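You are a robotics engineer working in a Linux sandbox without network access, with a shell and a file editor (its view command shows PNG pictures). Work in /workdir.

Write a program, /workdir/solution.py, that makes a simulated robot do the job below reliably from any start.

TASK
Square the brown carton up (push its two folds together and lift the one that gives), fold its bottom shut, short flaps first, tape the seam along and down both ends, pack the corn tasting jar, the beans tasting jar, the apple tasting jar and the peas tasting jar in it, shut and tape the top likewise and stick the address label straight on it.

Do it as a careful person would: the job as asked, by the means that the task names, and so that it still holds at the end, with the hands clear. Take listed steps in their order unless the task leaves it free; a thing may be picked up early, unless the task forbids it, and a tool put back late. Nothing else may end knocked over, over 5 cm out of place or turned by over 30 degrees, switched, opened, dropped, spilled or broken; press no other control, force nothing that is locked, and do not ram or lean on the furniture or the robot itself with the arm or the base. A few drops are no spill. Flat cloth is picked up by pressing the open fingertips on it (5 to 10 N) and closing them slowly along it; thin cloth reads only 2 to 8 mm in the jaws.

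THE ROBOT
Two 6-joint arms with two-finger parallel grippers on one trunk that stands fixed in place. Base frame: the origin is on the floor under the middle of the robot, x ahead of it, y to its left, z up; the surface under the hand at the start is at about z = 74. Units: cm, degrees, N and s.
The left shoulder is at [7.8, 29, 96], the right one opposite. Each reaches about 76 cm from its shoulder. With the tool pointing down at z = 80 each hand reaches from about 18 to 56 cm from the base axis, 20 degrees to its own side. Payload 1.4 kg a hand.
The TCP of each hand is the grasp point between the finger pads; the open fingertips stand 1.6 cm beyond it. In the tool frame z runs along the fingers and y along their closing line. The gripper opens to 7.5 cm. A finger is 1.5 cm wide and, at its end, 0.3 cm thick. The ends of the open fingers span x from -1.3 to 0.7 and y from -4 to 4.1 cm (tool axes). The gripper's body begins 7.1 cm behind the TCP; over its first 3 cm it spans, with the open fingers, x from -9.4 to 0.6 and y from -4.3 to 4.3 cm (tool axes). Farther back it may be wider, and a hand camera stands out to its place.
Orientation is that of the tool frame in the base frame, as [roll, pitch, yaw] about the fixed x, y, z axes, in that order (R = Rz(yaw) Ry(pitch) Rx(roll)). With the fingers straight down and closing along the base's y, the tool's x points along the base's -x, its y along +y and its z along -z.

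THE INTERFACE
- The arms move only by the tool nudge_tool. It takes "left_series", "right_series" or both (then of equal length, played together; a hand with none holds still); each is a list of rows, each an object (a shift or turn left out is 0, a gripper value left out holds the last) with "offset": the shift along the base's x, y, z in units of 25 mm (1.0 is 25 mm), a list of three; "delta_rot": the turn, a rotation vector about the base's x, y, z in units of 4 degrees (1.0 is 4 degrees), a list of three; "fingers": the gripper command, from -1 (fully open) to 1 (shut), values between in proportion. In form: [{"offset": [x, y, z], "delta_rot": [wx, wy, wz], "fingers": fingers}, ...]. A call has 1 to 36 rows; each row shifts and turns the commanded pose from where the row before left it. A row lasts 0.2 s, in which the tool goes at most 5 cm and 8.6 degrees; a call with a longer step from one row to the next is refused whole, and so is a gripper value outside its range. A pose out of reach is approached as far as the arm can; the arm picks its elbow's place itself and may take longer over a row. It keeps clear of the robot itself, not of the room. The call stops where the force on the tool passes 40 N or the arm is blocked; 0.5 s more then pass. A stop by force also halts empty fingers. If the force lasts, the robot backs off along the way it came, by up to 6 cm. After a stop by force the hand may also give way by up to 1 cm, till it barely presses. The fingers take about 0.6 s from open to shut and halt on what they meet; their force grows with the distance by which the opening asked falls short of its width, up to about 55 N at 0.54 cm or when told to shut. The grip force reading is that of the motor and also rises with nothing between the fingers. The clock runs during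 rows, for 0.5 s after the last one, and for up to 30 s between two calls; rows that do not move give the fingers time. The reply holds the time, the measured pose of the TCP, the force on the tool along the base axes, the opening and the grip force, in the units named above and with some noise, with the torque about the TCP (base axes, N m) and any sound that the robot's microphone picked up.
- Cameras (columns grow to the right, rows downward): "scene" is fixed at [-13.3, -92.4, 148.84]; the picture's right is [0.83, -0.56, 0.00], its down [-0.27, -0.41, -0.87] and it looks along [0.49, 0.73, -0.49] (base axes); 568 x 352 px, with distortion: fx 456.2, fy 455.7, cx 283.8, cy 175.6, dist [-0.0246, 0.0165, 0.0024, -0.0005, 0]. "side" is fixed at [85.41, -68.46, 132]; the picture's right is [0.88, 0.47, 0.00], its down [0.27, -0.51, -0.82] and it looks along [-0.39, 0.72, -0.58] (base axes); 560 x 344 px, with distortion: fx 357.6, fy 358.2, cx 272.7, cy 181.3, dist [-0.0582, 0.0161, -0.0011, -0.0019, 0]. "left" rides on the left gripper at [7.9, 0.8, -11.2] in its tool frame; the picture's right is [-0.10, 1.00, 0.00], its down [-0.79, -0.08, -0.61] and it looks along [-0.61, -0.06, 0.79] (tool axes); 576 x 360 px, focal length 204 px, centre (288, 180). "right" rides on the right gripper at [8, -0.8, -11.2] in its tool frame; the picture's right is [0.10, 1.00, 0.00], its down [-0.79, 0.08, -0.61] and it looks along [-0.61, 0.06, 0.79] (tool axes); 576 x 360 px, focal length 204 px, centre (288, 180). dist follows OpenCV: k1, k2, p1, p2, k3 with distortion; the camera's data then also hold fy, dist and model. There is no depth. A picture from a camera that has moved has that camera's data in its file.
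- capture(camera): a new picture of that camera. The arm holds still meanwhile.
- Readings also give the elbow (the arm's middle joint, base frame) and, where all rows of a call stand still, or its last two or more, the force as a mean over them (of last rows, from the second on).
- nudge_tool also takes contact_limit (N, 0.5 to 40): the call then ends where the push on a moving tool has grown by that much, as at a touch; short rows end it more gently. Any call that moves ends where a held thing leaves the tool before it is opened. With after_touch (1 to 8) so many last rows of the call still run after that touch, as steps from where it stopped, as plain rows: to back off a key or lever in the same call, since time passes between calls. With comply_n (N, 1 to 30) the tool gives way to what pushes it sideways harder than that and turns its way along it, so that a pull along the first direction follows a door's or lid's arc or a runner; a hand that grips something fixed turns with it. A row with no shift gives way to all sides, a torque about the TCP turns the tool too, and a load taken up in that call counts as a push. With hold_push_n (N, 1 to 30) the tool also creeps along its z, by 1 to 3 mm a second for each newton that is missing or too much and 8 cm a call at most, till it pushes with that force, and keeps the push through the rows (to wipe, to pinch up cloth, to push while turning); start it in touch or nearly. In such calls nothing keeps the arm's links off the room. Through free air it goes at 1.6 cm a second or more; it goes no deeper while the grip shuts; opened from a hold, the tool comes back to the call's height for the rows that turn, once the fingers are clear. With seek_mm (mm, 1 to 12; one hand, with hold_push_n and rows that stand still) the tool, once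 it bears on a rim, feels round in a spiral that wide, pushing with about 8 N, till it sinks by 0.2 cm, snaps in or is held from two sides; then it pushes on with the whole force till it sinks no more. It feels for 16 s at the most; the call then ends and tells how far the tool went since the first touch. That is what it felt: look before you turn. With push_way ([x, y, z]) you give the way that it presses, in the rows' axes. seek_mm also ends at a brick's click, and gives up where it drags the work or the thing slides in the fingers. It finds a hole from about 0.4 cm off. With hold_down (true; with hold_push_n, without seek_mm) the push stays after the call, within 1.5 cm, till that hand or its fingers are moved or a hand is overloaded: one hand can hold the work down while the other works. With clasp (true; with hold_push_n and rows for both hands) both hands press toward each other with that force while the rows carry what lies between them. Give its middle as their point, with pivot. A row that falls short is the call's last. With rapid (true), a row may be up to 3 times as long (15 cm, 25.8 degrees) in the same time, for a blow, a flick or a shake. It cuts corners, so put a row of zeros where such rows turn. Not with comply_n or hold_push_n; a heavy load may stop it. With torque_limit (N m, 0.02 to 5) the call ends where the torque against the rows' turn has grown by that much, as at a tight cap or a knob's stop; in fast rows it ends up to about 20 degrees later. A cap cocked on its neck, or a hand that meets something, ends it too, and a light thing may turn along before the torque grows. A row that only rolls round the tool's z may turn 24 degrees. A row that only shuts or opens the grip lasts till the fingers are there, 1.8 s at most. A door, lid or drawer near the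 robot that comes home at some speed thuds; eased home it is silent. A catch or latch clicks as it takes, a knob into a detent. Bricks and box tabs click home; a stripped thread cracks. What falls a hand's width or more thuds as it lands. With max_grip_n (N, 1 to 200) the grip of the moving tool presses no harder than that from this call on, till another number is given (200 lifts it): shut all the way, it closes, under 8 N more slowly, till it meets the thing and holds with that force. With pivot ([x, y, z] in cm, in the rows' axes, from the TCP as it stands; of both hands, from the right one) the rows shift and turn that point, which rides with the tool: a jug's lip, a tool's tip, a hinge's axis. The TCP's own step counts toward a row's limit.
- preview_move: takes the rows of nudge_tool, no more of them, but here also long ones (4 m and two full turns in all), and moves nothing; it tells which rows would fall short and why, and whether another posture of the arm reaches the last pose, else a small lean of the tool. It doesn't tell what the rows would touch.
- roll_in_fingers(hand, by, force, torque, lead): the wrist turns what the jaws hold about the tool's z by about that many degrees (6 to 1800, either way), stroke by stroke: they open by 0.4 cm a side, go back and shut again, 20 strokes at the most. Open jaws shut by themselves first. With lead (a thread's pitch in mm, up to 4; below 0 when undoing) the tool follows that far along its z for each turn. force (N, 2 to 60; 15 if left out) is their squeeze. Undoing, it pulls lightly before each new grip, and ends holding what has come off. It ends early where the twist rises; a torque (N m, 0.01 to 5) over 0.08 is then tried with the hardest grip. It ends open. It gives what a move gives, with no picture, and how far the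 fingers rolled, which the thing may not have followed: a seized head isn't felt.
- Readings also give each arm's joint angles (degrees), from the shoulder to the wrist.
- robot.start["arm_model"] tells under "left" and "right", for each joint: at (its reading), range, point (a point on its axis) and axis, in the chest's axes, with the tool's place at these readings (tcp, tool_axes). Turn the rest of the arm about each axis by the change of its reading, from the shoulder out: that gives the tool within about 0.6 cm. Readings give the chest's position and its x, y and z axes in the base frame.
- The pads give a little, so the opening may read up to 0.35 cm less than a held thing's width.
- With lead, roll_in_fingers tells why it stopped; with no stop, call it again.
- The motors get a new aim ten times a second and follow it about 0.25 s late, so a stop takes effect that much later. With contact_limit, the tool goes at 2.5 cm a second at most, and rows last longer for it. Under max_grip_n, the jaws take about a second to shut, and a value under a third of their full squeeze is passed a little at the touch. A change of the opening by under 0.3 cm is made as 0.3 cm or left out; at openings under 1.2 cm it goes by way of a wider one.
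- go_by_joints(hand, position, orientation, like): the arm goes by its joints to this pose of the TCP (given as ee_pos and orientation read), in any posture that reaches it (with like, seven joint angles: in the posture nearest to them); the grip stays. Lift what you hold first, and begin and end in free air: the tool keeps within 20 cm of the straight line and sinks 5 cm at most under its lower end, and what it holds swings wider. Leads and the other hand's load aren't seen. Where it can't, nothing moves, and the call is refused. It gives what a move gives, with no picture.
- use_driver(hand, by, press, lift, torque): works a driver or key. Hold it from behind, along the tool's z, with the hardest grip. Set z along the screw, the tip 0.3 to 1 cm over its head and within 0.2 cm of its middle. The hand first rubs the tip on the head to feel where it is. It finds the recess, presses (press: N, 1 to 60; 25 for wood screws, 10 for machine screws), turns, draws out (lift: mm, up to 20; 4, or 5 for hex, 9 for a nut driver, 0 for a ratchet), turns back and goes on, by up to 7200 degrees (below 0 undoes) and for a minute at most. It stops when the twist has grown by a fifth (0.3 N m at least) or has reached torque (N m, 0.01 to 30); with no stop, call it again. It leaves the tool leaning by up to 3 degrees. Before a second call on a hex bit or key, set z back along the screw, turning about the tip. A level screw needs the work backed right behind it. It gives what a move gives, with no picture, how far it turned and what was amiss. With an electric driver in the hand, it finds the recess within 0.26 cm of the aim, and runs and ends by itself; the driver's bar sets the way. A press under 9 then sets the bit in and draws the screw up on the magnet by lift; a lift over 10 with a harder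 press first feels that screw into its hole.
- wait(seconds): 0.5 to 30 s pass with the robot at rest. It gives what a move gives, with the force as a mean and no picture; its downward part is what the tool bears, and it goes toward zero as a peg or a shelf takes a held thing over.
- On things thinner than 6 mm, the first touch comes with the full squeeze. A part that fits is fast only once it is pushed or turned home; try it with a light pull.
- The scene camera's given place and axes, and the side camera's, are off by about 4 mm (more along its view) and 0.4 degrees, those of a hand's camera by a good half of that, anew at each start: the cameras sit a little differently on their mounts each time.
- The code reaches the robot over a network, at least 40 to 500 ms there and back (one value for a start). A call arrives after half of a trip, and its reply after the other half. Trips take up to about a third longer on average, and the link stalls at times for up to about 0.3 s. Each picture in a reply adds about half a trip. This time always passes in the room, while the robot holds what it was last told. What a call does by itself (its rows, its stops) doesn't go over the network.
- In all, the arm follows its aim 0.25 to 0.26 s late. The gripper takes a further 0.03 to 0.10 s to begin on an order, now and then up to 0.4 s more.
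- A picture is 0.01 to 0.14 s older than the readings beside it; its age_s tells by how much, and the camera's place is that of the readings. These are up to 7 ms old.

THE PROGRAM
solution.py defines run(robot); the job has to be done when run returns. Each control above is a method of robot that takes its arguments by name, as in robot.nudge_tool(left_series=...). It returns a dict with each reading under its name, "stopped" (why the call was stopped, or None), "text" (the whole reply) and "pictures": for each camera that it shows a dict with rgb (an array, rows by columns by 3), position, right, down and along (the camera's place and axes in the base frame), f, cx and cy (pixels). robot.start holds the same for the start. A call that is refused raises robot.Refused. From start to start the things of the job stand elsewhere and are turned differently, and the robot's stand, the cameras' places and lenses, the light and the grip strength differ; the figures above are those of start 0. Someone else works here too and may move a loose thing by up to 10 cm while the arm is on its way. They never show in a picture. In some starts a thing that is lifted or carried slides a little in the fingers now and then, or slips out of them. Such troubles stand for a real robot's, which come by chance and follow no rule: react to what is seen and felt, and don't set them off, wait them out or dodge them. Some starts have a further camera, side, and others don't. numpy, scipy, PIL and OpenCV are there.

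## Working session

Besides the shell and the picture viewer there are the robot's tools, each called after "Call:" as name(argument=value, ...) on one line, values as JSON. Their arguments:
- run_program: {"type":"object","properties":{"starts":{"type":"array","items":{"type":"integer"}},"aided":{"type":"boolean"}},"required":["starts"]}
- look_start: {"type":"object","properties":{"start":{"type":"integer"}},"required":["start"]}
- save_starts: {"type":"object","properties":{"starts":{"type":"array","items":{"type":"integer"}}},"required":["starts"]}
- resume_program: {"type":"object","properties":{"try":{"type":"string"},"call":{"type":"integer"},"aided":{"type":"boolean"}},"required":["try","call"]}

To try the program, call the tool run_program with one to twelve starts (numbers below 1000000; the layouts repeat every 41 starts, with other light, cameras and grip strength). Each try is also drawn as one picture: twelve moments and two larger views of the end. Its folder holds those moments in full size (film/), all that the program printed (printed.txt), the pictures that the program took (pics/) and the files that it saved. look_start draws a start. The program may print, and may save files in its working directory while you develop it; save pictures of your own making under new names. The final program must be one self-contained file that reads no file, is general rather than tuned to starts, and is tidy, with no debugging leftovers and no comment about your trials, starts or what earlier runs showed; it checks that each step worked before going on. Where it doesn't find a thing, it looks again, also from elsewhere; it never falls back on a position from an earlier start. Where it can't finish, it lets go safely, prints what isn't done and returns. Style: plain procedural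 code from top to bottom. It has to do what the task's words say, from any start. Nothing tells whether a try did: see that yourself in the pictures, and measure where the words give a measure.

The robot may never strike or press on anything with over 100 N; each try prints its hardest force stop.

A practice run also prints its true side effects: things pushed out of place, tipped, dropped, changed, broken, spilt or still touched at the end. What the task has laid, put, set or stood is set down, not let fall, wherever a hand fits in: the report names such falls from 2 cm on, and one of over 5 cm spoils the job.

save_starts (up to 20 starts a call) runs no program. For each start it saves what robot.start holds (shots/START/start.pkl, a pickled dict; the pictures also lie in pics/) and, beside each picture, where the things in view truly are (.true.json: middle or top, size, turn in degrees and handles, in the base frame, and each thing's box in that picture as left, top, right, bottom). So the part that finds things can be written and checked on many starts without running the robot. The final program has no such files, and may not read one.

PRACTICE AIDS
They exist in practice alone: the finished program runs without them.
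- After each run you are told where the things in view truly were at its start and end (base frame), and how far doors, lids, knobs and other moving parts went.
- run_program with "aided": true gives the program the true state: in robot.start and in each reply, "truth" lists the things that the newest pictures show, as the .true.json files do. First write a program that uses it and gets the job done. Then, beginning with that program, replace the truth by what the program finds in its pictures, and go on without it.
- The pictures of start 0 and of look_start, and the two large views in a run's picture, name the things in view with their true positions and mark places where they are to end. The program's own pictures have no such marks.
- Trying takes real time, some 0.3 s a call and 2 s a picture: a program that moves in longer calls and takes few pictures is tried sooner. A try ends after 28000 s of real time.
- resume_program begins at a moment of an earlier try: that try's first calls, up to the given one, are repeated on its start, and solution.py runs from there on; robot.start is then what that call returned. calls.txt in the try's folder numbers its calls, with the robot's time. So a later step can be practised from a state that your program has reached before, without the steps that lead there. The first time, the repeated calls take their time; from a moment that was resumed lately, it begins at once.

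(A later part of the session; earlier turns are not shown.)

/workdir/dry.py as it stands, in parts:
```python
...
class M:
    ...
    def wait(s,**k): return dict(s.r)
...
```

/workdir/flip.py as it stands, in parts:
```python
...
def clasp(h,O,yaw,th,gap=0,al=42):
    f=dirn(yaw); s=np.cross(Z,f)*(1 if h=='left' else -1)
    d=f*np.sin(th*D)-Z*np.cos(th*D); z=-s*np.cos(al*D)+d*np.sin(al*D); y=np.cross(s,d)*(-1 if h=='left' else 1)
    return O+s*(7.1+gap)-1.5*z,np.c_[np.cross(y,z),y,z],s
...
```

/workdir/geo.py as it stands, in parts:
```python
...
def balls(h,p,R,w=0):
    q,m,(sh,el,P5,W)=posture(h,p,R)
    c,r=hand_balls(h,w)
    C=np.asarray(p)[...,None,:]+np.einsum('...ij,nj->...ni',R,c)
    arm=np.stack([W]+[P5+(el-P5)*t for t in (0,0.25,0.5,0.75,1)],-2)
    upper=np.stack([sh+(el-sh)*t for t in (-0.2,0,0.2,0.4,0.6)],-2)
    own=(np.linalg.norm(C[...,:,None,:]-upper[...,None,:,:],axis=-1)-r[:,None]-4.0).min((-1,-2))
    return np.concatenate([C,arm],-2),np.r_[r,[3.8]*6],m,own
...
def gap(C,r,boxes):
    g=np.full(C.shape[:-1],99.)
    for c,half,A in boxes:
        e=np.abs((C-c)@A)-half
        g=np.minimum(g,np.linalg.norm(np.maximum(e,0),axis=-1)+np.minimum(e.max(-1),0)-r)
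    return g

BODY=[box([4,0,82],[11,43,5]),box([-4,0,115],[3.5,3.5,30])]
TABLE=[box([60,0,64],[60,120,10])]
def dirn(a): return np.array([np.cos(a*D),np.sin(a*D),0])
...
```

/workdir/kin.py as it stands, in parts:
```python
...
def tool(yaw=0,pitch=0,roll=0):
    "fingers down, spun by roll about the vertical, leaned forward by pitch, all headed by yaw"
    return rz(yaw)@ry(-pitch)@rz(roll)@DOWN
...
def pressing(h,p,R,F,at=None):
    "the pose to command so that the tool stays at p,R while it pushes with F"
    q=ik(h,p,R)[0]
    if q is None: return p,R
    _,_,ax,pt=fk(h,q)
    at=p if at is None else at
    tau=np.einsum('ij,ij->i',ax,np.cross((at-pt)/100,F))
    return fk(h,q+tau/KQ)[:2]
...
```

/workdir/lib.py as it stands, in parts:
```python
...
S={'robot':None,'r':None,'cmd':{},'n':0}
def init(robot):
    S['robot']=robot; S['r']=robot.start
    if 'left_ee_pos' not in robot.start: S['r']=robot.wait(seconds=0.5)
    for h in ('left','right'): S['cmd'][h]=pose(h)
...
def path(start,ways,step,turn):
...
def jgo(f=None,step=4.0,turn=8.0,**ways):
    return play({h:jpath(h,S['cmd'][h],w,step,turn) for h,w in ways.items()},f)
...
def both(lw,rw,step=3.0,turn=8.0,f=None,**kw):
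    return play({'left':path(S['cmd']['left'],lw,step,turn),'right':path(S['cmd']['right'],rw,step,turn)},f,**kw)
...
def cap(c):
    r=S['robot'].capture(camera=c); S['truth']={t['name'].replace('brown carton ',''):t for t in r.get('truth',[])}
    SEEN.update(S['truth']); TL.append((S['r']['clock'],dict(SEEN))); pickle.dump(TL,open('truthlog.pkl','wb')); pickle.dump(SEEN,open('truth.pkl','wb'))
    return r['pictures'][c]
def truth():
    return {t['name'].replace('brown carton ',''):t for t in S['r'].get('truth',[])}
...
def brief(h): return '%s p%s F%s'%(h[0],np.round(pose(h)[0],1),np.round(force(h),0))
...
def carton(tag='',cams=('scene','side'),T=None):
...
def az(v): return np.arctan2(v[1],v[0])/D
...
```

Call:
resume_program(try="055_start13", call=308, aided=true)

```text
start 13: the program crashed; ended at 453 s after 12 calls; force stops 0; side effects: gift is still touched; gift back is still touched; picture: runs/057_start13/film.png
truly, at the start (base frame, cm): brown carton middle [32.4, 1.0, 74.2], turned -92.0 degrees; corn tasting jar middle [22.3, 36.4, 77.9], turned -96.0 degrees; brown carton inside top [28.4, 1.1, 81.1], turned -92.0 degrees; beans tasting jar middle [21.3, 27.4, 77.9], turned -96.0 degrees; apple tasting jar middle [30.9, 35.4, 77.9], turned -96.0 degrees; peas tasting jar middle [29.9, 26.5, 77.9], turned -96.0 degrees; address label middle [45.7, 21.6, 81.5], turned -101.0 degrees; brown carton left bottom flap middle [24.9, 4.0, 74.8], turned to 0.0 degrees (shut 90.0, open 0.0); brown carton left wall middle [32.5, 3.7, 74.8], turned to 2.0 degrees (shut 90.0, open 0.0); brown carton front bottom flap middle [24.4, 1.3, 74.2], turned to 0.0 degrees (shut 90.0, open 0.0); brown carton left top flap middle [40.1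, 3.4, 74.8], turned to 0.0 degrees (shut 90.0, open 0.0); brown carton back bottom flap middle [23.9, -12.2, 75.0], turned to 0.0 degrees (shut 90.0, open 0.0); brown carton back wall middle [31.9, -12.5, 75.0], turned to 178.0 degrees (shut 90.0, open 0.0); brown carton front top flap middle [40.4, 0.7, 74.2], turned to 0.0 degrees (shut 90.0, open 0.0); tasting jar board middle [26.1, 31.4, 74.4], turned -96.0 degrees; brown carton back top flap middle [39.9, -12.8, 75.0], turned to 0.0 degrees (shut 90.0, open 0.0)
truly, at the end (base frame, cm): brown carton middle [43.9, -1.2, 85.6], turned 177.0 degrees; corn tasting jar middle [22.3, 36.4, 77.9], turned -96.0 degrees; brown carton inside top [43.5, -8.2, 89.4], turned 177.0 degrees; beans tasting jar middle [21.3, 27.4, 77.9], turned -96.0 degrees; apple tasting jar middle [30.9, 35.4, 77.9], turned -96.0 degrees; peas tasting jar middle [29.9, 26.5, 77.9], turned -96.0 degrees; address label middle [45.7, 21.6, 81.5], turned -101.0 degrees; brown carton back bottom flap middle [42.6, -11.6, 90.0], turned to 90.3 degrees (shut 90.0, open 0.0); brown carton front bottom flap middle [43.7, -4.7, 90.1], turned to 90.4 degrees (shut 90.0, open 0.0); brown carton back wall middle [42.4, -15.0, 85.4], turned to 92.9 degrees (shut 90.0, open 0.0); brown carton right bottom flap middle [36.9, -7.9, 89.5], turned to 92.0 degrees (shut 90.0, open 0.0); brown carton left bottom flap middle [49.4, -8.4, 89.4], turned to 93.6 degrees (shut 90.0, open 0.0); brown carton right wall middle [33.5, -7.5, 85.5], turned to 87.1 degrees (shut 90.0, open 0.0); brown carton back top flap middle [42.4, -14.8, 77.4], turned to 1.4 degrees (shut 90.0, open 0.0); brown carton front top flap middle [43.9, -1.1, 77.6], turned to 0.3 degrees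 (shut 90.0, open 0.0); brown carton left wall middle [52.8, -8.7, 85.5], turned to 87.1 degrees (shut 90.0, open 0.0)
truly, parts that move: brown carton left bottom flap turns from 90 (shut) to 0 (open) degrees: 0 at the start, 0 to 93.9 on the way, 93.6 at the end; brown carton left wall turns from 90 (shut) to 0 (open) degrees: 2 at the start, 2 to 87.2 on the way, 87.1 at the end; brown carton front bottom flap turns from 90 (shut) to 0 (open) degrees: 0 at the start, 0 to 90.5 on the way, 90.4 at the end; brown carton left top flap turns from 90 (shut) to 0 (open) degrees: 0 at the start, 0 to 0 on the way, 0 at the end; brown carton back bottom flap turns from 90 (shut) to 0 (open) degrees: 0 at the start, 0 to 90.4 on the way, 90.3 at the end; brown carton back wall turns from 90 (shut) to 0 (open) degrees: 178 at the start, 92.8 to 178 on the way, 92.9 at the end; brown carton front top flap turns from 90 (shut) to 0 (open) degrees: 0 at the start, 0 to 1.6 on the way, 0.3 at the end; brown carton back top flap turns from 90 (shut) to 0 (open) degrees: 0 at the start, -1.3 to 2 on the way, 1.4 at the end
a O [43.6 -9.3 85.4] a [-1. -0.  0.] c [-0.  0. -1.] sh 87 B: l94 r92 f90 b90 T: f1 b1
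l p[43.6 -1.1 87.2] F[ 0. 11.  1.] r p[ 42.9 -17.5  86.6] F[ -1. -13.   4.]
l p[43.6 -1.4 87. ] F[-0. 18.  0.] r p[ 43.1 -17.4  86.6] F[ -2. -20.   5.]
up O [44.1 -8.3 89.8] a [-1.    0.03  0.05] c [-0.05  0.01 -1.  ] sh 87 B: l94 r92 f90 b90 T: f0 b-1
l p[42.2 -0.  92.1] F[ 0. 17.  0.] r p[ 41.4 -16.1  91.3] F[ -3. -15.   0.]
t0 O [43.2 -8.1 85.5] a [-1.    0.06  0.  ] c [ 0.    0.01 -1.  ] sh 87 B: l94 r92 f90 b90 T: f0 b1
Traceback (most recent call last):
  File "solution.py", line 8, in run
    quarter(O,az(-a),np.array([41,-7,83.7]),0,F=10)
    ~~~~~~~^^^^^^^^^^^^^^^^^^^^^^^^^^^^^^^^^^^^^^^^
  File "/workdir/flip.py", line 18, in quarter
    if O2[2]<88: raise RuntimeError('lost')
                 ^^^^^^^^^^^^^^^^^^^^^^^^^^
RuntimeError: lost
```

```bash
cd /workdir; cat > solution.py <<'E'
import sys; sys.path.insert(0,'/workdir')
from lib import *
from flip import *
def run(robot):
    init(robot)
    O=np.array([47.4,-11.1,85.4]); yaw=1; th=70; F=10
    def P(h,O,yaw,th,gap=0,F=0):
        p,R,s=clasp(h,O,yaw,th,gap); return pressing(h,p,R,-F*s)
    def mv(*ways,**kw): both([P('left',*w) for w in ways],[P('right',*w) for w in ways],**kw)
    jgo(left=[P('left',O+Z*3,yaw,th,4)],right=[P('right',O+Z*3,yaw,th,4)],f={'left':-0.2,'right':-0.2})
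    mv((O,yaw,th,2),(O,yaw,th,0),step=1); mv((O,yaw,th,0,F),step=0.3,turn=1)
    hi=np.array([44,-9,91.])
    mv((O+Z*5.6,yaw,th,0,F),(hi,yaw,th,0,F),step=1.2); carton('up')
    for d in ([-3,0,0],[0,0,2],[0,4,0],[0,0,0]):
        mv((hi+d,yaw,th,0,F),step=1); carton('d')
    for t in (2,4,6,8,10,12,20):
        mv((hi,yaw,th-t,0,F),turn=0.5); print(S['r']['left_wrist_torque'],S['r']['right_wrist_torque'],S['r']['left_grip_width'],S['r']['right_grip_width'],[l for l in S['r']['text'].split('\n') if 'heard' in l]); carton('t%d'%t)
E
```

```text
(no output)
```

Call:
resume_program(try="054_start13", call=297, aided=true)

```text
start 13: the program ran to its end; ended at 461 s after 39 calls; force stops 0; side effects: gift is still touched; gift back is still touched; picture: runs/058_start13/film.png
truly, at the start (base frame, cm): brown carton middle [32.4, 1.0, 74.2], turned -92.0 degrees; corn tasting jar middle [22.3, 36.4, 77.9], turned -96.0 degrees; brown carton inside top [28.4, 1.1, 81.1], turned -92.0 degrees; beans tasting jar middle [21.3, 27.4, 77.9], turned -96.0 degrees; apple tasting jar middle [30.9, 35.4, 77.9], turned -96.0 degrees; peas tasting jar middle [29.9, 26.5, 77.9], turned -96.0 degrees; address label middle [45.7, 21.6, 81.5], turned -101.0 degrees; brown carton left bottom flap middle [24.9, 4.0, 74.8], turned to 0.0 degrees (shut 90.0, open 0.0); brown carton left wall middle [32.5, 3.7, 74.8], turned to 2.0 degrees (shut 90.0, open 0.0); brown carton front bottom flap middle [24.4, 1.3, 74.2], turned to 0.0 degrees (shut 90.0, open 0.0); brown carton left top flap middle [40.1, 3.4, 74.8], turned to 0.0 degrees (shut 90.0, open 0.0); brown carton back bottom flap middle [23.9, -12.2, 75.0], turned to 0.0 degrees (shut 90.0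, open 0.0); brown carton back wall middle [31.9, -12.5, 75.0], turned to 178.0 degrees (shut 90.0, open 0.0); brown carton front top flap middle [40.4, 0.7, 74.2], turned to 0.0 degrees (shut 90.0, open 0.0); tasting jar board middle [26.1, 31.4, 74.4], turned -96.0 degrees; brown carton back top flap middle [39.9, -12.8, 75.0], turned to 0.0 degrees (shut 90.0, open 0.0)
truly, at the end (base frame, cm): brown carton middle [43.1, -1.8, 85.4], turned -179.0 degrees; corn tasting jar middle [22.3, 36.4, 77.9], turned -96.0 degrees; brown carton inside top [43.2, -8.7, 89.4], turned -179.0 degrees; beans tasting jar middle [21.3, 27.4, 77.9], turned -96.0 degrees; apple tasting jar middle [30.9, 35.4, 77.9], turned -96.0 degrees; peas tasting jar middle [29.9, 26.5, 77.9], turned -96.0 degrees; address label middle [45.7, 21.6, 81.5], turned -101.0 degrees; brown carton front bottom flap middle [43.1, -5.3, 89.9], turned to 90.4 degrees (shut 90.0, open 0.0); brown carton back bottom flap middle [42.6, -12.2, 89.9], turned to 90.3 degrees (shut 90.0, open 0.0); brown carton back wall middle [42.7, -15.7, 85.4], turned to 92.8 degrees (shut 90.0, open 0.0); brown carton left bottom flap middle [49.1, -8.5, 89.4], turned to 93.2 degrees (shut 90.0, open 0.0); brown carton right bottom flap middle [36.6, -9.0, 89.4], turned to 92.2 degrees (shut 90.0, open 0.0); brown carton left wall middle [52.5, -8.6, 85.4], turned to 87.2 degrees (shut 90.0, open 0.0); brown carton front top flap middle [43.1, -1.9, 77.4], turned to 1.4 degrees (shut 90.0, open 0.0); brown carton back top flap middle [42.7, -15.7, 77.4], turned to 0.4 degrees (shut 90.0, open 0.0); brown carton right wall middle [33.2, -8.9, 85.4], turned to 87.2 degrees (shut 90.0, open 0.0)
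truly, parts that move: brown carton left bottom flap turns from 90 (shut) to 0 (open) degrees: 0 at the start, 0 to 93.9 on the way, 93.2 at the end; brown carton left wall turns from 90 (shut) to 0 (open) degrees: 2 at the start, 2 to 87.2 on the way, 87.2 at the end; brown carton front bottom flap turns from 90 (shut) to 0 (open) degrees: 0 at the start, 0 to 90.5 on the way, 90.4 at the end; brown carton left top flap turns from 90 (shut) to 0 (open) degrees: 0 at the start, 0 to 0 on the way, 0 at the end; brown carton back bottom flap turns from 90 (shut) to 0 (open) degrees: 0 at the start, 0 to 90.4 on the way, 90.3 at the end; brown carton back wall turns from 90 (shut) to 0 (open) degrees: 178 at the start, 92.8 to 178 on the way, 92.8 at the end; brown carton front top flap turns from 90 (shut) to 0 (open) degrees: 0 at the start, 0 to 1.6 on the way, 1.4 at the end; brown carton back top flap turns from 90 (shut) to 0 (open) degrees: 0 at the start, 0 to 2 on the way, 0.4 at the end
up O [44.4 -8.8 90.5] a [-1.   -0.02  0.02] c [-0.02  0.01 -1.  ] sh 87 B: l94 r93 f90 b90 T: f1 b0
d O [41.4 -8.8 90.6] a [-1.   -0.01  0.02] c [-0.02  0.01 -1.  ] sh 87 B: l94 r93 f90 b90 T: f1 b0
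d O [44.2 -8.8 92.6] a [-1.   -0.02  0.01] c [-0.01  0.01 -1.  ] sh 87 B: l94 r93 f90 b90 T: f1 b0
d O [44.2 -4.8 90.6] a [-1.   -0.02  0.02] c [-0.02  0.01 -1.  ] sh 87 B: l94 r93 f90 b90 T: f1 b0
d O [44.3 -8.7 90.8] a [-1.   -0.02  0.01] c [-0.01  0.01 -1.  ] sh 87 B: l94 r93 f90 b90 T: f1 b0
[-0.07, 0.07, 0.07] [-0.11, -0.11, -0.09] 4.51 4.49 []
t2 O [44.3 -8.8 90.7] a [-1.   -0.02  0.05] c [-0.05  0.   -1.  ] sh 87 B: l94 r93 f90 b90 T: f1 b0
[-0.02, -0.01, -0.03] [-0.02, 0.0, -0.02] 4.51 4.49 []
t4 O [44.3 -8.8 90.5] a [-1.   -0.02  0.08] c [-0.08  0.01 -1.  ] sh 87 B: l94 r93 f90 b90 T: f1 b0
[0.21, 0.0, -0.02] [-0.19, -0.02, -0.02] 4.51 4.49 []
t6 O [42.8 -8.8 85.4] a [-1.   -0.01 -0.  ] c [ 0. -0. -1.] sh 87 B: l93 r92 f90 b90 T: f1 b0
[0.17, -0.03, -0.04] [-0.16, -0.04, 0.01] 4.51 4.49 []
t8 O [42.8 -8.8 85.4] a [-1.   -0.01 -0.  ] c [ 0. -0. -1.] sh 87 B: l93 r92 f90 b90 T: f1 b0
[0.18, 0.01, -0.01] [-0.2, 0.0, 0.06] 4.51 4.49 []
t10 O [42.8 -8.7 85.4] a [-1.   -0.01 -0.  ] c [ 0. -0. -1.] sh 87 B: l93 r92 f90 b90 T: f1 b0
[0.16, 0.01, -0.04] [-0.18, -0.02, 0.1] 4.51 4.49 []
t12 O [42.8 -8.7 85.4] a [-1.   -0.01 -0.  ] c [ 0.   -0.01 -1.  ] sh 87 B: l93 r92 f90 b90 T: f1 b0
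[0.19, -0.03, -0.05] [-0.16, -0.01, 0.1] 4.51 4.49 []
t20 O [42.9 -8.8 85.4] a [-1.   -0.02 -0.  ] c [ 0. -0. -1.] sh 87 B: l93 r92 f90 b90 T: f1 b0
```

```bash
cd /workdir; cat > solution.py <<'E'
import sys; sys.path.insert(0,'/workdir')
from lib import *
from flip import *
def run(robot):
    init(robot)
    def P(h,O,yaw,th,gap=0,F=0):
        p,R,s=clasp(h,O,yaw,th,gap); return pressing(h,p,R,-F*s)
    def mv(*ways,**kw): both([P('left',*w) for w in ways],[P('right',*w) for w in ways],**kw)
    for f,th,ts,F in [(1,70,(5,10,20),10),(-0.2,50,(-5,-10,-20),10),(-0.2,50,(5,10,20),10),(-1,30,(5,10,20),10),(-0.2,70,(5,10,20),4)]:
        O,a,b,c=carton('== %s %s %s'%(f,th,F)); yaw=az(-a)
        jgo(left=[P('left',O+Z*3,yaw,th,4)],right=[P('right',O+Z*3,yaw,th,4)],f={'left':f,'right':f})
        mv((O,yaw,th,2),(O,yaw,th,0),step=1); mv((O,yaw,th,0,F),step=0.3,turn=1)
        hi=np.array([43,-9,89.])
        mv((O+Z*3.6,yaw,th,0,F),(hi,0,th,0,F),step=1.2)
        for t in ts:
            mv((hi,0,th-t,0,F),turn=2); cap('scene'); T=S['truth']; w=T.get('brown carton') or T.get('left wall'); print(t,w['centre'],w.get('tilt'),S['r']['left_wrist_torque'],S['r']['right_wrist_torque'])
        mv((hi,0,th,0,F),turn=3)
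        if w['centre'][2]>87: mv((hi-Z*3.4,0,th,0,F),step=1); hi=hi-Z*3.4
        mv((hi,0,th,0,0),step=0.5); mv((hi,0,th,4))
E
```

```text
(no output)
```

Call:
resume_program(try="054_start13", call=297, aided=true)

```text
start 13: the program ran to its end; ended at 514 s after 75 calls; force stops 0; side effects: none; picture: runs/059_start13/film.png
truly, at the start (base frame, cm): brown carton middle [32.4, 1.0, 74.2], turned -92.0 degrees; corn tasting jar middle [22.3, 36.4, 77.9], turned -96.0 degrees; brown carton inside top [28.4, 1.1, 81.1], turned -92.0 degrees; beans tasting jar middle [21.3, 27.4, 77.9], turned -96.0 degrees; apple tasting jar middle [30.9, 35.4, 77.9], turned -96.0 degrees; peas tasting jar middle [29.9, 26.5, 77.9], turned -96.0 degrees; address label middle [45.7, 21.6, 81.5], turned -101.0 degrees; brown carton left bottom flap middle [24.9, 4.0, 74.8], turned to 0.0 degrees (shut 90.0, open 0.0); brown carton left wall middle [32.5, 3.7, 74.8], turned to 2.0 degrees (shut 90.0, open 0.0); brown carton front bottom flap middle [24.4, 1.3, 74.2], turned to 0.0 degrees (shut 90.0, open 0.0); brown carton left top flap middle [40.1, 3.4, 74.8], turned to 0.0 degrees (shut 90.0, open 0.0); brown carton back bottom flap middle [23.9, -12.2, 75.0], turned to 0.0 degrees (shut 90.0, open 0.0); brown carton back wall middle [31.9, -12.5, 75.0], turned to 178.0 degrees (shut 90.0, open 0.0); brown carton front top flap middle [40.4, 0.7, 74.2], turned to 0.0 degrees (shut 90.0, open 0.0); tasting jar board middle [26.1, 31.4, 74.4], turned -96.0 degrees; brown carton back top flap middle [39.9, -12.8, 75.0], turned to 0.0 degrees (shut 90.0, open 0.0)
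truly, at the end (base frame, cm): brown carton middle [43.9, -1.7, 85.4], turned -180.0 degrees; corn tasting jar middle [22.3, 36.4, 77.9], turned -96.0 degrees; brown carton inside top [44.0, -8.7, 89.4], turned -180.0 degrees; beans tasting jar middle [21.3, 27.4, 77.9], turned -96.0 degrees; apple tasting jar middle [30.9, 35.4, 77.9], turned -96.0 degrees; peas tasting jar middle [29.9, 26.5, 77.9], turned -96.0 degrees; address label middle [45.7, 21.6, 81.5], turned -101.0 degrees; brown carton back wall middle [43.3, -15.6, 85.4], turned to 92.9 degrees (shut 90.0, open 0.0); brown carton front bottom flap middle [43.9, -5.2, 89.9], turned to 90.3 degrees (shut 90.0, open 0.0); brown carton back bottom flap middle [43.3, -12.1, 89.9], turned to 90.2 degrees (shut 90.0, open 0.0); brown carton front top flap middle [43.9, -1.7, 77.4], turned to -0.1 degrees (shut 90.0, open 0.0); brown carton right bottom flap middle [37.4, -8.9, 89.4], turned to 92.3 degrees (shut 90.0, open 0.0); brown carton back top flap middle [43.3, -15.5, 77.4], turned to 0.9 degrees (shut 90.0, open 0.0); brown carton left bottom flap middle [49.9, -8.5, 89.4], turned to 93.4 degrees (shut 90.0, open 0.0); brown carton right wall middle [33.9, -8.7, 85.4], turned to 87.1 degrees (shut 90.0, open 0.0); brown carton left wall middle [53.3, -8.6, 85.4], turned to 87.1 degrees (shut 90.0, open 0.0)
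truly, parts that move: brown carton left bottom flap turns from 90 (shut) to 0 (open) degrees: 0 at the start, 0 to 93.9 on the way, 93.4 at the end; brown carton left wall turns from 90 (shut) to 0 (open) degrees: 2 at the start, 2 to 87.2 on the way, 87.1 at the end; brown carton front bottom flap turns from 90 (shut) to 0 (open) degrees: 0 at the start, 0 to 90.5 on the way, 90.3 at the end; brown carton left top flap turns from 90 (shut) to 0 (open) degrees: 0 at the start, 0 to 0 on the way, 0 at the end; brown carton back bottom flap turns from 90 (shut) to 0 (open) degrees: 0 at the start, 0 to 90.4 on the way, 90.2 at the end; brown carton back wall turns from 90 (shut) to 0 (open) degrees: 178 at the start, 92.8 to 178 on the way, 92.9 at the end; brown carton front top flap turns from 90 (shut) to 0 (open) degrees: 0 at the start, -0.1 to 1.6 on the way, -0.1 at the end; brown carton back top flap turns from 90 (shut) to 0 (open) degrees: 0 at the start, 0 to 2 on the way, 0.9 at the end
== 1 70 10 O [ 47.4 -11.1  85.4] a [-1.   -0.02  0.  ] c [-0. -0. -1.] sh 87 B: l94 r93 f90 b90 T: f2
5 [43.5, -1.9, 86.8] 88 [-0.01, -0.01, -0.01] [-0.03, -0.03, -0.08]
10 [43.7, -1.8, 85.4] 90 [0.05, 0.03, 0.04] [-0.09, -0.02, -0.11]
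20 [43.7, -1.8, 85.4] 90 [0.01, -0.02, 0.1] [0.01, 0.01, 0.0]
== -0.2 50 10 O [43.3 -8.9 85.4] a [-1.   -0.01 -0.  ] c [ 0. -0. -1.] sh 87 B: l94 r92 f90 b90 T: f1 b1
-5 [44.8, -1.7, 85.4] 90 [0.18, 0.05, -0.05] [-0.19, 0.01, 0.08]
-10 [44.8, -1.7, 85.4] 90 [0.18, 0.03, -0.08] [-0.22, 0.0, 0.04]
-20 [45.0, -1.8, 85.4] 90 [0.21, 0.02, 0.02] [-0.2, -0.01, -0.03]
== -0.2 50 10 O [44.5 -8.8 85.4] a [-1.   -0.01  0.  ] c [-0.  0. -1.] sh 87 B: l93 r92 f90 b90 T: f1 b1
5 [45.9, -1.7, 85.4] 90 [0.21, -0.03, -0.07] [-0.15, -0.05, 0.09]
10 [45.9, -1.7, 85.4] 90 [0.16, -0.01, -0.12] [-0.15, -0.03, 0.08]
20 [45.9, -1.8, 85.4] 90 [0.12, -0.01, -0.11] [-0.14, -0.01, 0.18]
== -1 30 10 O [45.6 -8.8 85.4] a [-1. -0. -0.] c [ 0.  0. -1.] sh 87 B: l93 r92 f90 b90 T: r0 f0 b0
5 [45.9, -1.6, 85.4] 90 [0.16, -0.07, -0.32] [-0.17, 0.0, 0.28]
10 [45.9, -1.6, 85.4] 90 [0.15, -0.06, -0.26] [-0.15, -0.03, 0.3]
20 [46.3, -1.9, 85.4] 90 [0.08, -0.14, -0.24] [-0.14, -0.04, 0.31]
== -0.2 70 4 O [45.8 -8.8 85.4] a [-1.    0.01  0.  ] c [-0.  0. -1.] sh 87 B: l93 r92 f90 b90 T: r0 f0 b1
5 [43.5, -1.7, 86.1] 91 [-0.11, -0.04, 0.05] [0.05, 0.02, -0.02]
10 [43.7, -1.7, 85.4] 90 [0.09, -0.01, 0.01] [-0.09, 0.01, 0.03]
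20 [43.7, -1.7, 85.4] 90 [0.06, -0.04, 0.0] [-0.05, -0.04, 0.07]
```

```bash
cd /workdir; cat > solution.py <<'E'
import sys; sys.path.insert(0,'/workdir')
from lib import *
from flip import *
def run(robot):
    init(robot)
    def P(h,O,yaw,th,gap=0,F=0,al=42):
        p,R,s=clasp(h,O,yaw,th,gap,al); return pressing(h,p,R,-F*s)
    def mv(*ways,**kw): both([P('left',*w) for w in ways],[P('right',*w) for w in ways],**kw)
    def st():
        T=truth(); w=T.get('brown carton') or T.get('left wall'); return w['centre'][2]
    for f,th,F,al in [(-0.2,50,10,42),(1,50,10,42),(-0.2,70,10,25)]:
        O,a,b,c=carton('== %s %s %s'%(f,th,F)); yaw=az(-a)
        jgo(left=[P('left',O+Z*3,yaw,th,4,0,al)],right=[P('right',O+Z*3,yaw,th,4,0,al)],f={'left':f,'right':f})
        mv((O,yaw,th,2,0,al),(O,yaw,th,0,0,al),step=1); mv((O,yaw,th,0,F,al),step=0.3,turn=1)
        for z in (0.5,1,1.5,2,2.5,3):
            mv((O+Z*z,yaw,th,0,F,al),step=0.5); print(z,st(),end=' | ')
        for k in range(3): S['r']=robot.wait(seconds=0.7); print('w',st(),end=' | ')
        for t in (2,4,6,8,10,14): mv((O+Z*z,yaw,th-t,0,F,al),turn=2); print('t',st(),end=' | ')
        print(brief('left'),brief('right')); cap('left'); cap('right')
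        mv((O+Z*z,yaw,th,0,F,al),turn=3)
        if st()>87: mv((O,yaw,th,0,F,al),step=1); z=0
        mv((O+Z*z,yaw,th,0,0,al),step=0.5); mv((O+Z*z,yaw,th,4,0,al))
E
python dry.py 054 297
```

```text
dry: ok
```

Call:
resume_program(try="054_start13", call=297, aided=true)

```text
start 13: the program ran to its end; ended at 511 s after 76 calls; force stops 0; side effects: none; picture: runs/060_start13/film.png
truly, at the start (base frame, cm): brown carton middle [32.4, 1.0, 74.2], turned -92.0 degrees; corn tasting jar middle [22.3, 36.4, 77.9], turned -96.0 degrees; brown carton inside top [28.4, 1.1, 81.1], turned -92.0 degrees; beans tasting jar middle [21.3, 27.4, 77.9], turned -96.0 degrees; apple tasting jar middle [30.9, 35.4, 77.9], turned -96.0 degrees; peas tasting jar middle [29.9, 26.5, 77.9], turned -96.0 degrees; address label middle [45.7, 21.6, 81.5], turned -101.0 degrees; brown carton left bottom flap middle [24.9, 4.0, 74.8], turned to 0.0 degrees (shut 90.0, open 0.0); brown carton left wall middle [32.5, 3.7, 74.8], turned to 2.0 degrees (shut 90.0, open 0.0); brown carton front bottom flap middle [24.4, 1.3, 74.2], turned to 0.0 degrees (shut 90.0, open 0.0); brown carton left top flap middle [40.1, 3.4, 74.8], turned to 0.0 degrees (shut 90.0, open 0.0); brown carton back bottom flap middle [23.9, -12.2, 75.0], turned to 0.0 degrees (shut 90.0, open 0.0); brown carton back wall middle [31.9, -12.5, 75.0], turned to 178.0 degrees (shut 90.0, open 0.0); brown carton front top flap middle [40.4, 0.7, 74.2], turned to 0.0 degrees (shut 90.0, open 0.0); tasting jar board middle [26.1, 31.4, 74.4], turned -96.0 degrees; brown carton back top flap middle [39.9, -12.8, 75.0], turned to 0.0 degrees (shut 90.0, open 0.0)
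truly, at the end (base frame, cm): brown carton middle [50.1, -3.9, 85.4], turned -180.0 degrees; corn tasting jar middle [22.3, 36.4, 77.9], turned -96.0 degrees; brown carton inside top [50.1, -10.8, 89.4], turned -180.0 degrees; beans tasting jar middle [21.3, 27.4, 77.9], turned -96.0 degrees; apple tasting jar middle [30.9, 35.4, 77.9], turned -96.0 degrees; peas tasting jar middle [29.9, 26.5, 77.9], turned -96.0 degrees; address label middle [45.7, 21.6, 81.5], turned -101.0 degrees; brown carton back wall middle [49.5, -17.8, 85.4], turned to 92.9 degrees (shut 90.0, open 0.0); brown carton front top flap middle [50.1, -3.9, 77.4], turned to 0.8 degrees (shut 90.0, open 0.0); brown carton back bottom flap middle [49.5, -14.3, 90.0], turned to 90.2 degrees (shut 90.0, open 0.0); brown carton back top flap middle [49.5, -17.7, 77.4], turned to 0.6 degrees (shut 90.0, open 0.0); brown carton front bottom flap middle [50.1, -7.3, 89.9], turned to 90.3 degrees (shut 90.0, open 0.0); brown carton right bottom flap middle [43.6, -11.0, 89.4], turned to 92.7 degrees (shut 90.0, open 0.0); brown carton left bottom flap middle [56.1, -10.7, 89.4], turned to 93.4 degrees (shut 90.0, open 0.0); brown carton left wall middle [59.5, -10.8, 85.4], turned to 87.1 degrees (shut 90.0, open 0.0); brown carton right top flap middle [40.1, -10.8, 77.8], turned to -0.0 degrees (shut 90.0, open 0.0)
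truly, parts that move: brown carton left bottom flap turns from 90 (shut) to 0 (open) degrees: 0 at the start, 0 to 93.9 on the way, 93.4 at the end; brown carton left wall turns from 90 (shut) to 0 (open) degrees: 2 at the start, 2 to 87.2 on the way, 87.1 at the end; brown carton front bottom flap turns from 90 (shut) to 0 (open) degrees: 0 at the start, 0 to 90.5 on the way, 90.3 at the end; brown carton left top flap turns from 90 (shut) to 0 (open) degrees: 0 at the start, 0 to 0 on the way, 0 at the end; brown carton back bottom flap turns from 90 (shut) to 0 (open) degrees: 0 at the start, 0 to 90.4 on the way, 90.2 at the end; brown carton back wall turns from 90 (shut) to 0 (open) degrees: 178 at the start, 92.8 to 178 on the way, 92.9 at the end; brown carton front top flap turns from 90 (shut) to 0 (open) degrees: 0 at the start, 0 to 1.6 on the way, 0.8 at the end; brown carton back top flap turns from 90 (shut) to 0 (open) degrees: 0 at the start, 0 to 2 on the way, 0.6 at the end
== -0.2 50 10 O [ 47.4 -11.1  85.4] a [-1.   -0.02  0.  ] c [-0. -0. -1.] sh 87 B: l94 r93 f90 b90 T: f2
0.5 85.4 | 1 85.4 | 1.5 85.4 | 2 85.4 | 2.5 85.4 | 3 85.4 | w 85.4 | w 85.4 | w 85.4 | t 85.4 | t 85.4 | t 85.4 | t 85.4 | t 85.4 | t 85.4 | l p[46.6 -2.7 89.2] F[-1.  8.  0.] r p[ 47.  -19.1  89.3] F[-2. -8.  1.]
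== 1 50 10 O [ 48.6 -11.   85.4] a [-1.   -0.02  0.  ] c [-0.  0. -1.] sh 87 B: l94 r93 f90 b90 T: f1 b1
0.5 85.4 | 1 85.4 | 1.5 85.4 | 2 85.4 | 2.5 85.4 | 3 85.4 | w 85.4 | w 85.4 | w 85.4 | t 85.4 | t 85.4 | t 85.4 | t 85.4 | t 85.4 | t 85.4 | l p[47.9 -2.6 89.1] F[-2. 10.  0.] r p[ 48.4 -19.1  89.3] F[-1. -8.  1.]
== -0.2 70 10 O [ 49.3 -10.9  85.4] a [-1.   -0.03  0.  ] c [-0.  0. -1.] sh 87 B: l93 r93 f90 b90 T: f0 b1
0.5 85.5 | 1 85.9 | 1.5 86.3 | 2 86.9 | 2.5 87.4 | 3 87.8 | w 87.8 | w 87.8 | w 87.8 | t 87.9 | t 88.0 | t 87.8 | t 87.7 | t 87.7 | t 87.7 | l p[48.8 -2.2 88.4] F[ 1.  9. -1.] r p[ 49.1 -19.   88.9] F[-2. -8.  0.]
```

```bash
cd /workdir; cat > tmp/fl2.py <<'E'
import sys; sys.path.insert(0,'/workdir')
from geo import *
import itertools
def paddle(h,O,yaw,th,toe=13,ahead=3):
    f=dirn(yaw); s=np.cross(Z,f)*(1 if h=='left' else -1)
    d=f*np.sin(th*D)-Z*np.cos(th*D); z=d*np.cos(toe*D)-s*np.sin(toe*D); out=s*np.cos(toe*D)+d*np.sin(toe*D); y=out*(1 if h=='left' else -1)
    return O+s*7.1+ahead*d-1.6*z+4.1*out,np.c_[np.cross(y,z),y,z]
if __name__=='__main__':
  for yaw in (0,-15,15):
   for y in (-5,-11,-18):
    res=[]
    for th0,x0,x1 in itertools.product(range(70,111,10),(38,42,46,50),(38,42,46)):
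        sc=9
        for h in ('left','right'):
            for z0,z1 in ((85,84),(84,79.5)):
                W=[paddle(h,np.array([x,y,z]),yaw,th) for x,z,th in [(x0,z0,th0),(x0,90,th0),(x0,90,th0-30),((x0+x1)/2,90,th0-60),(x1,87,th0-90),(x1,z1,th0-90)]]
                C,r,m,own=balls(h,np.array([w[0] for w in W]),np.array([w[1] for w in W]),7.5)
                sc=min(sc,m.min()/5,own.min(),gap(C,r,BODY+TABLE).min())
        res.append((round(float(sc),1),th0,x0,x1))
    print(yaw,y,sorted(res)[::-1][:6])
E
python tmp/fl2.py
```

```text
0 -5 [(0.8, 70, 50, 38), (0.8, 70, 46, 38), (0.8, 70, 42, 38), (0.8, 70, 38, 38), (0.7, 80, 50, 46), (0.7, 80, 50, 42)]
0 -11 [(0.8, 70, 50, 38), (0.8, 70, 46, 38), (0.8, 70, 42, 38), (0.8, 70, 38, 38), (0.7, 80, 50, 42), (0.7, 80, 50, 38)]
0 -18 [(0.7, 80, 50, 38), (-0.0, 80, 46, 38), (-1.5, 70, 50, 38), (-1.5, 70, 46, 38), (-1.5, 70, 42, 38), (-1.5, 70, 38, 38)]
-15 -5 [(0.7, 80, 50, 38), (0.3, 80, 46, 38), (-1.0, 80, 42, 38), (-1.4, 80, 50, 42), (-1.4, 80, 46, 42), (-1.4, 80, 42, 42)]
-15 -11 [(0.5, 80, 50, 38), (-1.1, 80, 46, 38), (-3.0, 80, 42, 38), (-3.7, 90, 50, 42), (-3.7, 90, 50, 38), (-3.8, 70, 50, 38)]
-15 -18 [(-4.3, 90, 50, 38), (-5.3, 80, 50, 38), (-5.3, 80, 46, 38), (-5.3, 80, 42, 38), (-5.4, 90, 50, 42), (-6.5, 90, 46, 42)]
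15 -5 [(0.7, 80, 50, 42), (0.7, 80, 50, 38), (0.7, 80, 46, 42), (0.7, 80, 46, 38), (0.7, 70, 50, 38), (0.7, 70, 46, 38)]
15 -11 [(0.8, 70, 50, 38), (0.8, 70, 46, 38), (0.8, 70, 42, 38), (0.8, 70, 38, 38), (0.7, 80, 50, 42), (0.7, 80, 50, 38)]
15 -18 [(0.8, 70, 50, 38), (0.8, 70, 46, 38), (0.8, 70, 42, 38), (0.8, 70, 38, 38), (0.7, 80, 50, 42), (0.7, 80, 50, 38)]
```

```bash
cd /workdir; cat > flip.py <<'E'
from lib import *
def paddle(h,O,yaw,th,gap=0,toe=11,ahead=2.5):
    f=dirn(yaw); s=np.cross(Z,f)*(1 if h=='left' else -1)
    d=f*np.sin(th*D)-Z*np.cos(th*D); z=d*np.cos(toe*D)-s*np.sin(toe*D); out=s*np.cos(toe*D)+d*np.sin(toe*D); y=out*(1 if h=='left' else -1)
    return O+s*(7.1+gap)+ahead*d-1.6*z+4.1*out,np.c_[np.cross(y,z),y,z],s
def quarter(O,yaw,O1,yaw1,F=8,th=80):
    def P(h,O,yaw,th,gap=0,F=0):
        p,R,s=paddle(h,O,yaw,th,gap); return pressing(h,p,R,-F*s,at=O+7.1*s)
    def mv(*ways,**kw): both([P('left',*w) for w in ways],[P('right',*w) for w in ways],**kw)
    jgo(left=[P('left',O+Z*6,yaw,th-15,4)],right=[P('right',O+Z*6,yaw,th-15,4)],f={'left':-1,'right':-1})
    mv((O,yaw,th,2),(O,yaw,th,0),step=1); print(brief('left'),brief('right'))
    mv((O,yaw,th,0,F),step=0.3,turn=1); print(brief('left'),brief('right'))
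    hi=np.array([*O[:2],90.5]); h1=np.array([*O1[:2],88])
    mv((hi,yaw,th,0,F),step=1.2); carton('up')
    for a in range(0,90,30):
        mv(*[(hi+(h1-hi)*((a+t)/90)**2,yaw+(yaw1-yaw)*(a+t)/90,th-a-t,0,F) for t in range(5,31,5)],step=3,turn=7); print(brief('left'),brief('right')); O2=carton('t%d'%a)[0]
        if O2[2]<86: raise RuntimeError('lost')
    mv((O1+Z*3,yaw1,th-90,0,F),(O1,yaw1,th-90,0,F),step=1); carton('down'); print(brief('left'),brief('right'))
    mv((O1,yaw1,th-90,0,0),step=0.4,turn=1.5); mv((O1,yaw1,th-90,3),(O1+Z*5,yaw1,th-65,4),step=1.5)
E
cat > solution.py <<'E'
import sys; sys.path.insert(0,'/workdir')
from lib import *
from flip import *
def run(robot):
    init(robot)
    O,a,b,c=carton('a')
    quarter(O,az(-a),np.array([41,-9,83.9]),0)
    O,a,b,c=carton('b')
    quarter(O,az(c)+180,np.array([40,-9,78.9]),0,th=75)
    carton('c')
E
python dry.py 054 297
```

```text
dry: (7, "RuntimeError('lost')")
```

Call:
resume_program(try="054_start13", call=297, aided=true)

```text
start 13: the program crashed; ended at 451 s after 25 calls; force stops 0; side effects: none; picture: runs/061_start13/film.png
truly, at the start (base frame, cm): brown carton middle [32.4, 1.0, 74.2], turned -92.0 degrees; corn tasting jar middle [22.3, 36.4, 77.9], turned -96.0 degrees; brown carton inside top [28.4, 1.1, 81.1], turned -92.0 degrees; beans tasting jar middle [21.3, 27.4, 77.9], turned -96.0 degrees; apple tasting jar middle [30.9, 35.4, 77.9], turned -96.0 degrees; peas tasting jar middle [29.9, 26.5, 77.9], turned -96.0 degrees; address label middle [45.7, 21.6, 81.5], turned -101.0 degrees; brown carton left bottom flap middle [24.9, 4.0, 74.8], turned to 0.0 degrees (shut 90.0, open 0.0); brown carton left wall middle [32.5, 3.7, 74.8], turned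 to 2.0 degrees (shut 90.0, open 0.0); brown carton front bottom flap middle [24.4, 1.3, 74.2], turned to 0.0 degrees (shut 90.0, open 0.0); brown carton left top flap middle [40.1, 3.4, 74.8], turned to 0.0 degrees (shut 90.0, open 0.0); brown carton back bottom flap middle [23.9, -12.2, 75.0], turned to 0.0 degrees (shut 90.0, open 0.0); brown carton back wall middle [31.9, -12.5, 75.0], turned to 178.0 degrees (shut 90.0, open 0.0); brown carton front top flap middle [40.4, 0.7, 74.2], turned to 0.0 degrees (shut 90.0, open 0.0); tasting jar board middle [26.1, 31.4, 74.4], turned -96.0 degrees; brown carton back top flap middle [39.9, -12.8, 75.0], turned to 0.0 degrees (shut 90.0, open 0.0)
truly, at the end (base frame, cm): brown carton middle [40.8, -2.1, 83.9], turned -90.0 degrees; corn tasting jar middle [22.3, 36.4, 77.9], turned -96.0 degrees; brown carton inside top [44.8, -9.0, 83.5], turned -90.0 degrees; beans tasting jar middle [21.3, 27.4, 77.9], turned -96.0 degrees; apple tasting jar middle [30.9, 35.4, 77.9], turned -96.0 degrees; peas tasting jar middle [29.9, 26.5, 77.9], turned -96.0 degrees; address label middle [45.7, 21.6, 81.5], turned -101.0 degrees; brown carton back wall middle [40.9, -16.0, 83.8], turned to 92.8 degrees (shut 90.0, open 0.0); brown carton back bottom flap middle [45.4, -12.5, 84.0], turned to 90.3 degrees (shut 90.0, open 0.0); brown carton back top flap middle [32.9, -16.0, 83.8], turned to 0.7 degrees (shut 90.0, open 0.0); brown carton front bottom flap middle [45.4, -5.6, 83.7], turned to 90.4 degrees (shut 90.0, open 0.0); brown carton front top flap middle [32.8, -2.2, 83.9], turned to 1.5 degrees (shut 90.0, open 0.0); brown carton right bottom flap middle [44.9, -9.5, 90.1], turned to 91.6 degrees (shut 90.0, open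 0.0); brown carton right wall middle [40.9, -9.5, 93.5], turned to 87.2 degrees (shut 90.0, open 0.0); brown carton right top flap middle [33.2, -9.5, 93.5], turned to -0.0 degrees (shut 90.0, open 0.0); label feeder middle [49.0, 21.0, 77.7], turned -101.0 degrees
truly, parts that move: brown carton left bottom flap turns from 90 (shut) to 0 (open) degrees: 0 at the start, 0 to 93.9 on the way, 93.6 at the end; brown carton left wall turns from 90 (shut) to 0 (open) degrees: 2 at the start, 2 to 87.2 on the way, 87.2 at the end; brown carton front bottom flap turns from 90 (shut) to 0 (open) degrees: 0 at the start, 0 to 90.5 on the way, 90.4 at the end; brown carton left top flap turns from 90 (shut) to 0 (open) degrees: 0 at the start, -0.5 to 0 on the way, 0 at the end; brown carton back bottom flap turns from 90 (shut) to 0 (open) degrees: 0 at the start, 0 to 90.4 on the way, 90.3 at the end; brown carton back wall turns from 90 (shut) to 0 (open) degrees: 178 at the start, 92.8 to 178 on the way, 92.8 at the end; brown carton front top flap turns from 90 (shut) to 0 (open) degrees: 0 at the start, 0 to 1.6 on the way, 1.5 at the end; brown carton back top flap turns from 90 (shut) to 0 (open) degrees: 0 at the start, 0 to 2 on the way, 0.7 at the end
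a O [ 47.4 -11.1  85.4] a [-1.   -0.02  0.  ] c [-0. -0. -1.] sh 87 B: l94 r93 f90 b90 T: f2
l p[48.9  1.2 85.2] F[-0.  4.  2.] r p[ 49.4 -23.   85.3] F[-1. -5.  2.]
l p[48.9  0.9 85.4] F[-0. 11.  1.] r p[ 49.4 -22.8  85.4] F[  1. -11.   0.]
up O [ 47.6 -11.1  90. ] a [-1.   -0.    0.02] c [-0.02  0.01 -1.  ] sh 87 B: l94 r93 f90 b90 T: l0 f2 b1
l p[47.7  1.2 89.2] F[-2. 12. -0.] r p[ 47.9 -22.6  89.1] F[ -2. -10.   0.]
t0 O [ 46.6 -10.8  89.8] a [-0.86  0.    0.52] c [-0.52  0.01 -0.86] sh 87 B: l94 r93 f90 b90 T: f2 b1
l p[44.9  1.9 87.8] F[ 0. 10. -0.] r p[ 45.  -22.   87.9] F[ -3. -10.  -0.]
t30 O [ 44.4 -10.2  89. ] a [-0.49  0.02  0.87] c [-0.87 -0.   -0.49] sh 87 B: r92 f90 b90 T: r0 f2 b1
l p[40.5  3.1 86.3] F[-3. 11. -1.] r p[ 40.6 -20.8  86.6] F[ -4. -10.  -0.]
t60 O [40.9 -9.1 87.8] a [0.01 0.03 1.  ] c [-1.   -0.    0.01] sh 87 B: r92 f90 b90 T: l0 r0 f2 b1
down O [40.9 -9.1 84.1] a [-0.   -0.01  1.  ] c [-1.    0.01 -0.  ] sh 87 B: r92 f90 b90 T: l0 r0 f2 b1
l p[40.4  2.8 82.7] F[ 1. 10.  4.] r p[ 40.5 -21.   82.7] F[  2. -11.   1.]
b O [40.9 -9.  83.8] a [ 0.   -0.05  1.  ] c [-1. -0.  0.] sh 87 B: r92 f90 b90 T: r0 f2 b1
Traceback (most recent call last):
  File "solution.py", line 9, in run
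    quarter(O,az(c)+180,np.array([40,-9,78.9]),0,th=75)
    ~~~~~~~^^^^^^^^^^^^^^^^^^^^^^^^^^^^^^^^^^^^^^^^^^^^
  File "/workdir/flip.py", line 11, in quarter
    mv((O,yaw,th,2),(O,yaw,th,0),step=1); print(brief('left'),brief('right'))
    ~~^^^^^^^^^^^^^^^^^^^^^^^^^^^^^^^^^^
  File "/workdir/flip.py", line 9, in mv
    def mv(*ways,**kw): both([P('left',*w) for w in ways],[P('right',*w) for w in ways],**kw)
                        ~~~~^^^^^^^^^^^^^^^^^^^^^^^^^^^^^^^^^^^^^^^^^^^^^^^^^^^^^^^^^^^^^^^^^
  File "/workdir/lib.py", line 67, in both
    return play({'left':path(S['cmd']['left'],lw,step,turn),'right':path(S['cmd']['right'],rw,step,turn)},f,**kw)
  File "/workdir/lib.py", line 30, in play
    k=int(np.argmin(m)); raise RuntimeError('reach %s row %d/%d %s q %s'%(h,k,len(v),v[k][0],ik(h,*v[k])[0]))
                         ^^^^^^^^^^^^^^^^^^^^^^^^^^^^^^^^^^^^^^^^^^^^^^^^^^^^^^^^^^^^^^^^^^^^^^^^^^^^^^^^^^^^
RuntimeError: reach right row 5/8 [ 42.53 -22.46  83.39] q [ 11.21  29.51 163.85 -88.65  89.74   2.86]
```

```bash
cd /workdir; tail -2 runs/061_start13/calls.txt; cat > solution.py <<'E'
import sys; sys.path.insert(0,'/workdir')
from lib import *
from flip import *
def run(robot):
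    init(robot)
    O,a,b,c=carton('b')
    quarter(O,az(c)+180,np.array([38.5,-8,78.9]),0,th=68)
    carton('c')
    jgo(left=[([30,15,99],tool(-30,10))],right=[([30,-25,99],tool(10,20))]); carton('d'); cap('left'); cap('right')
E
sed -i 's/if O2\[2\]<86/if O2[2]<80/' flip.py; python dry.py 061 322
```

```text
321 448.9 s capture
322 451.0 s nudge_tool
dry: (7, "RuntimeError('reach left row 18/19 [ 51.82 -16.05  88.87] q None')")
```

```bash
cd /workdir; sed -i 's/az(c)+180/az(-c)/' solution.py; python dry.py 061 322
```

```text
dry: ok
```

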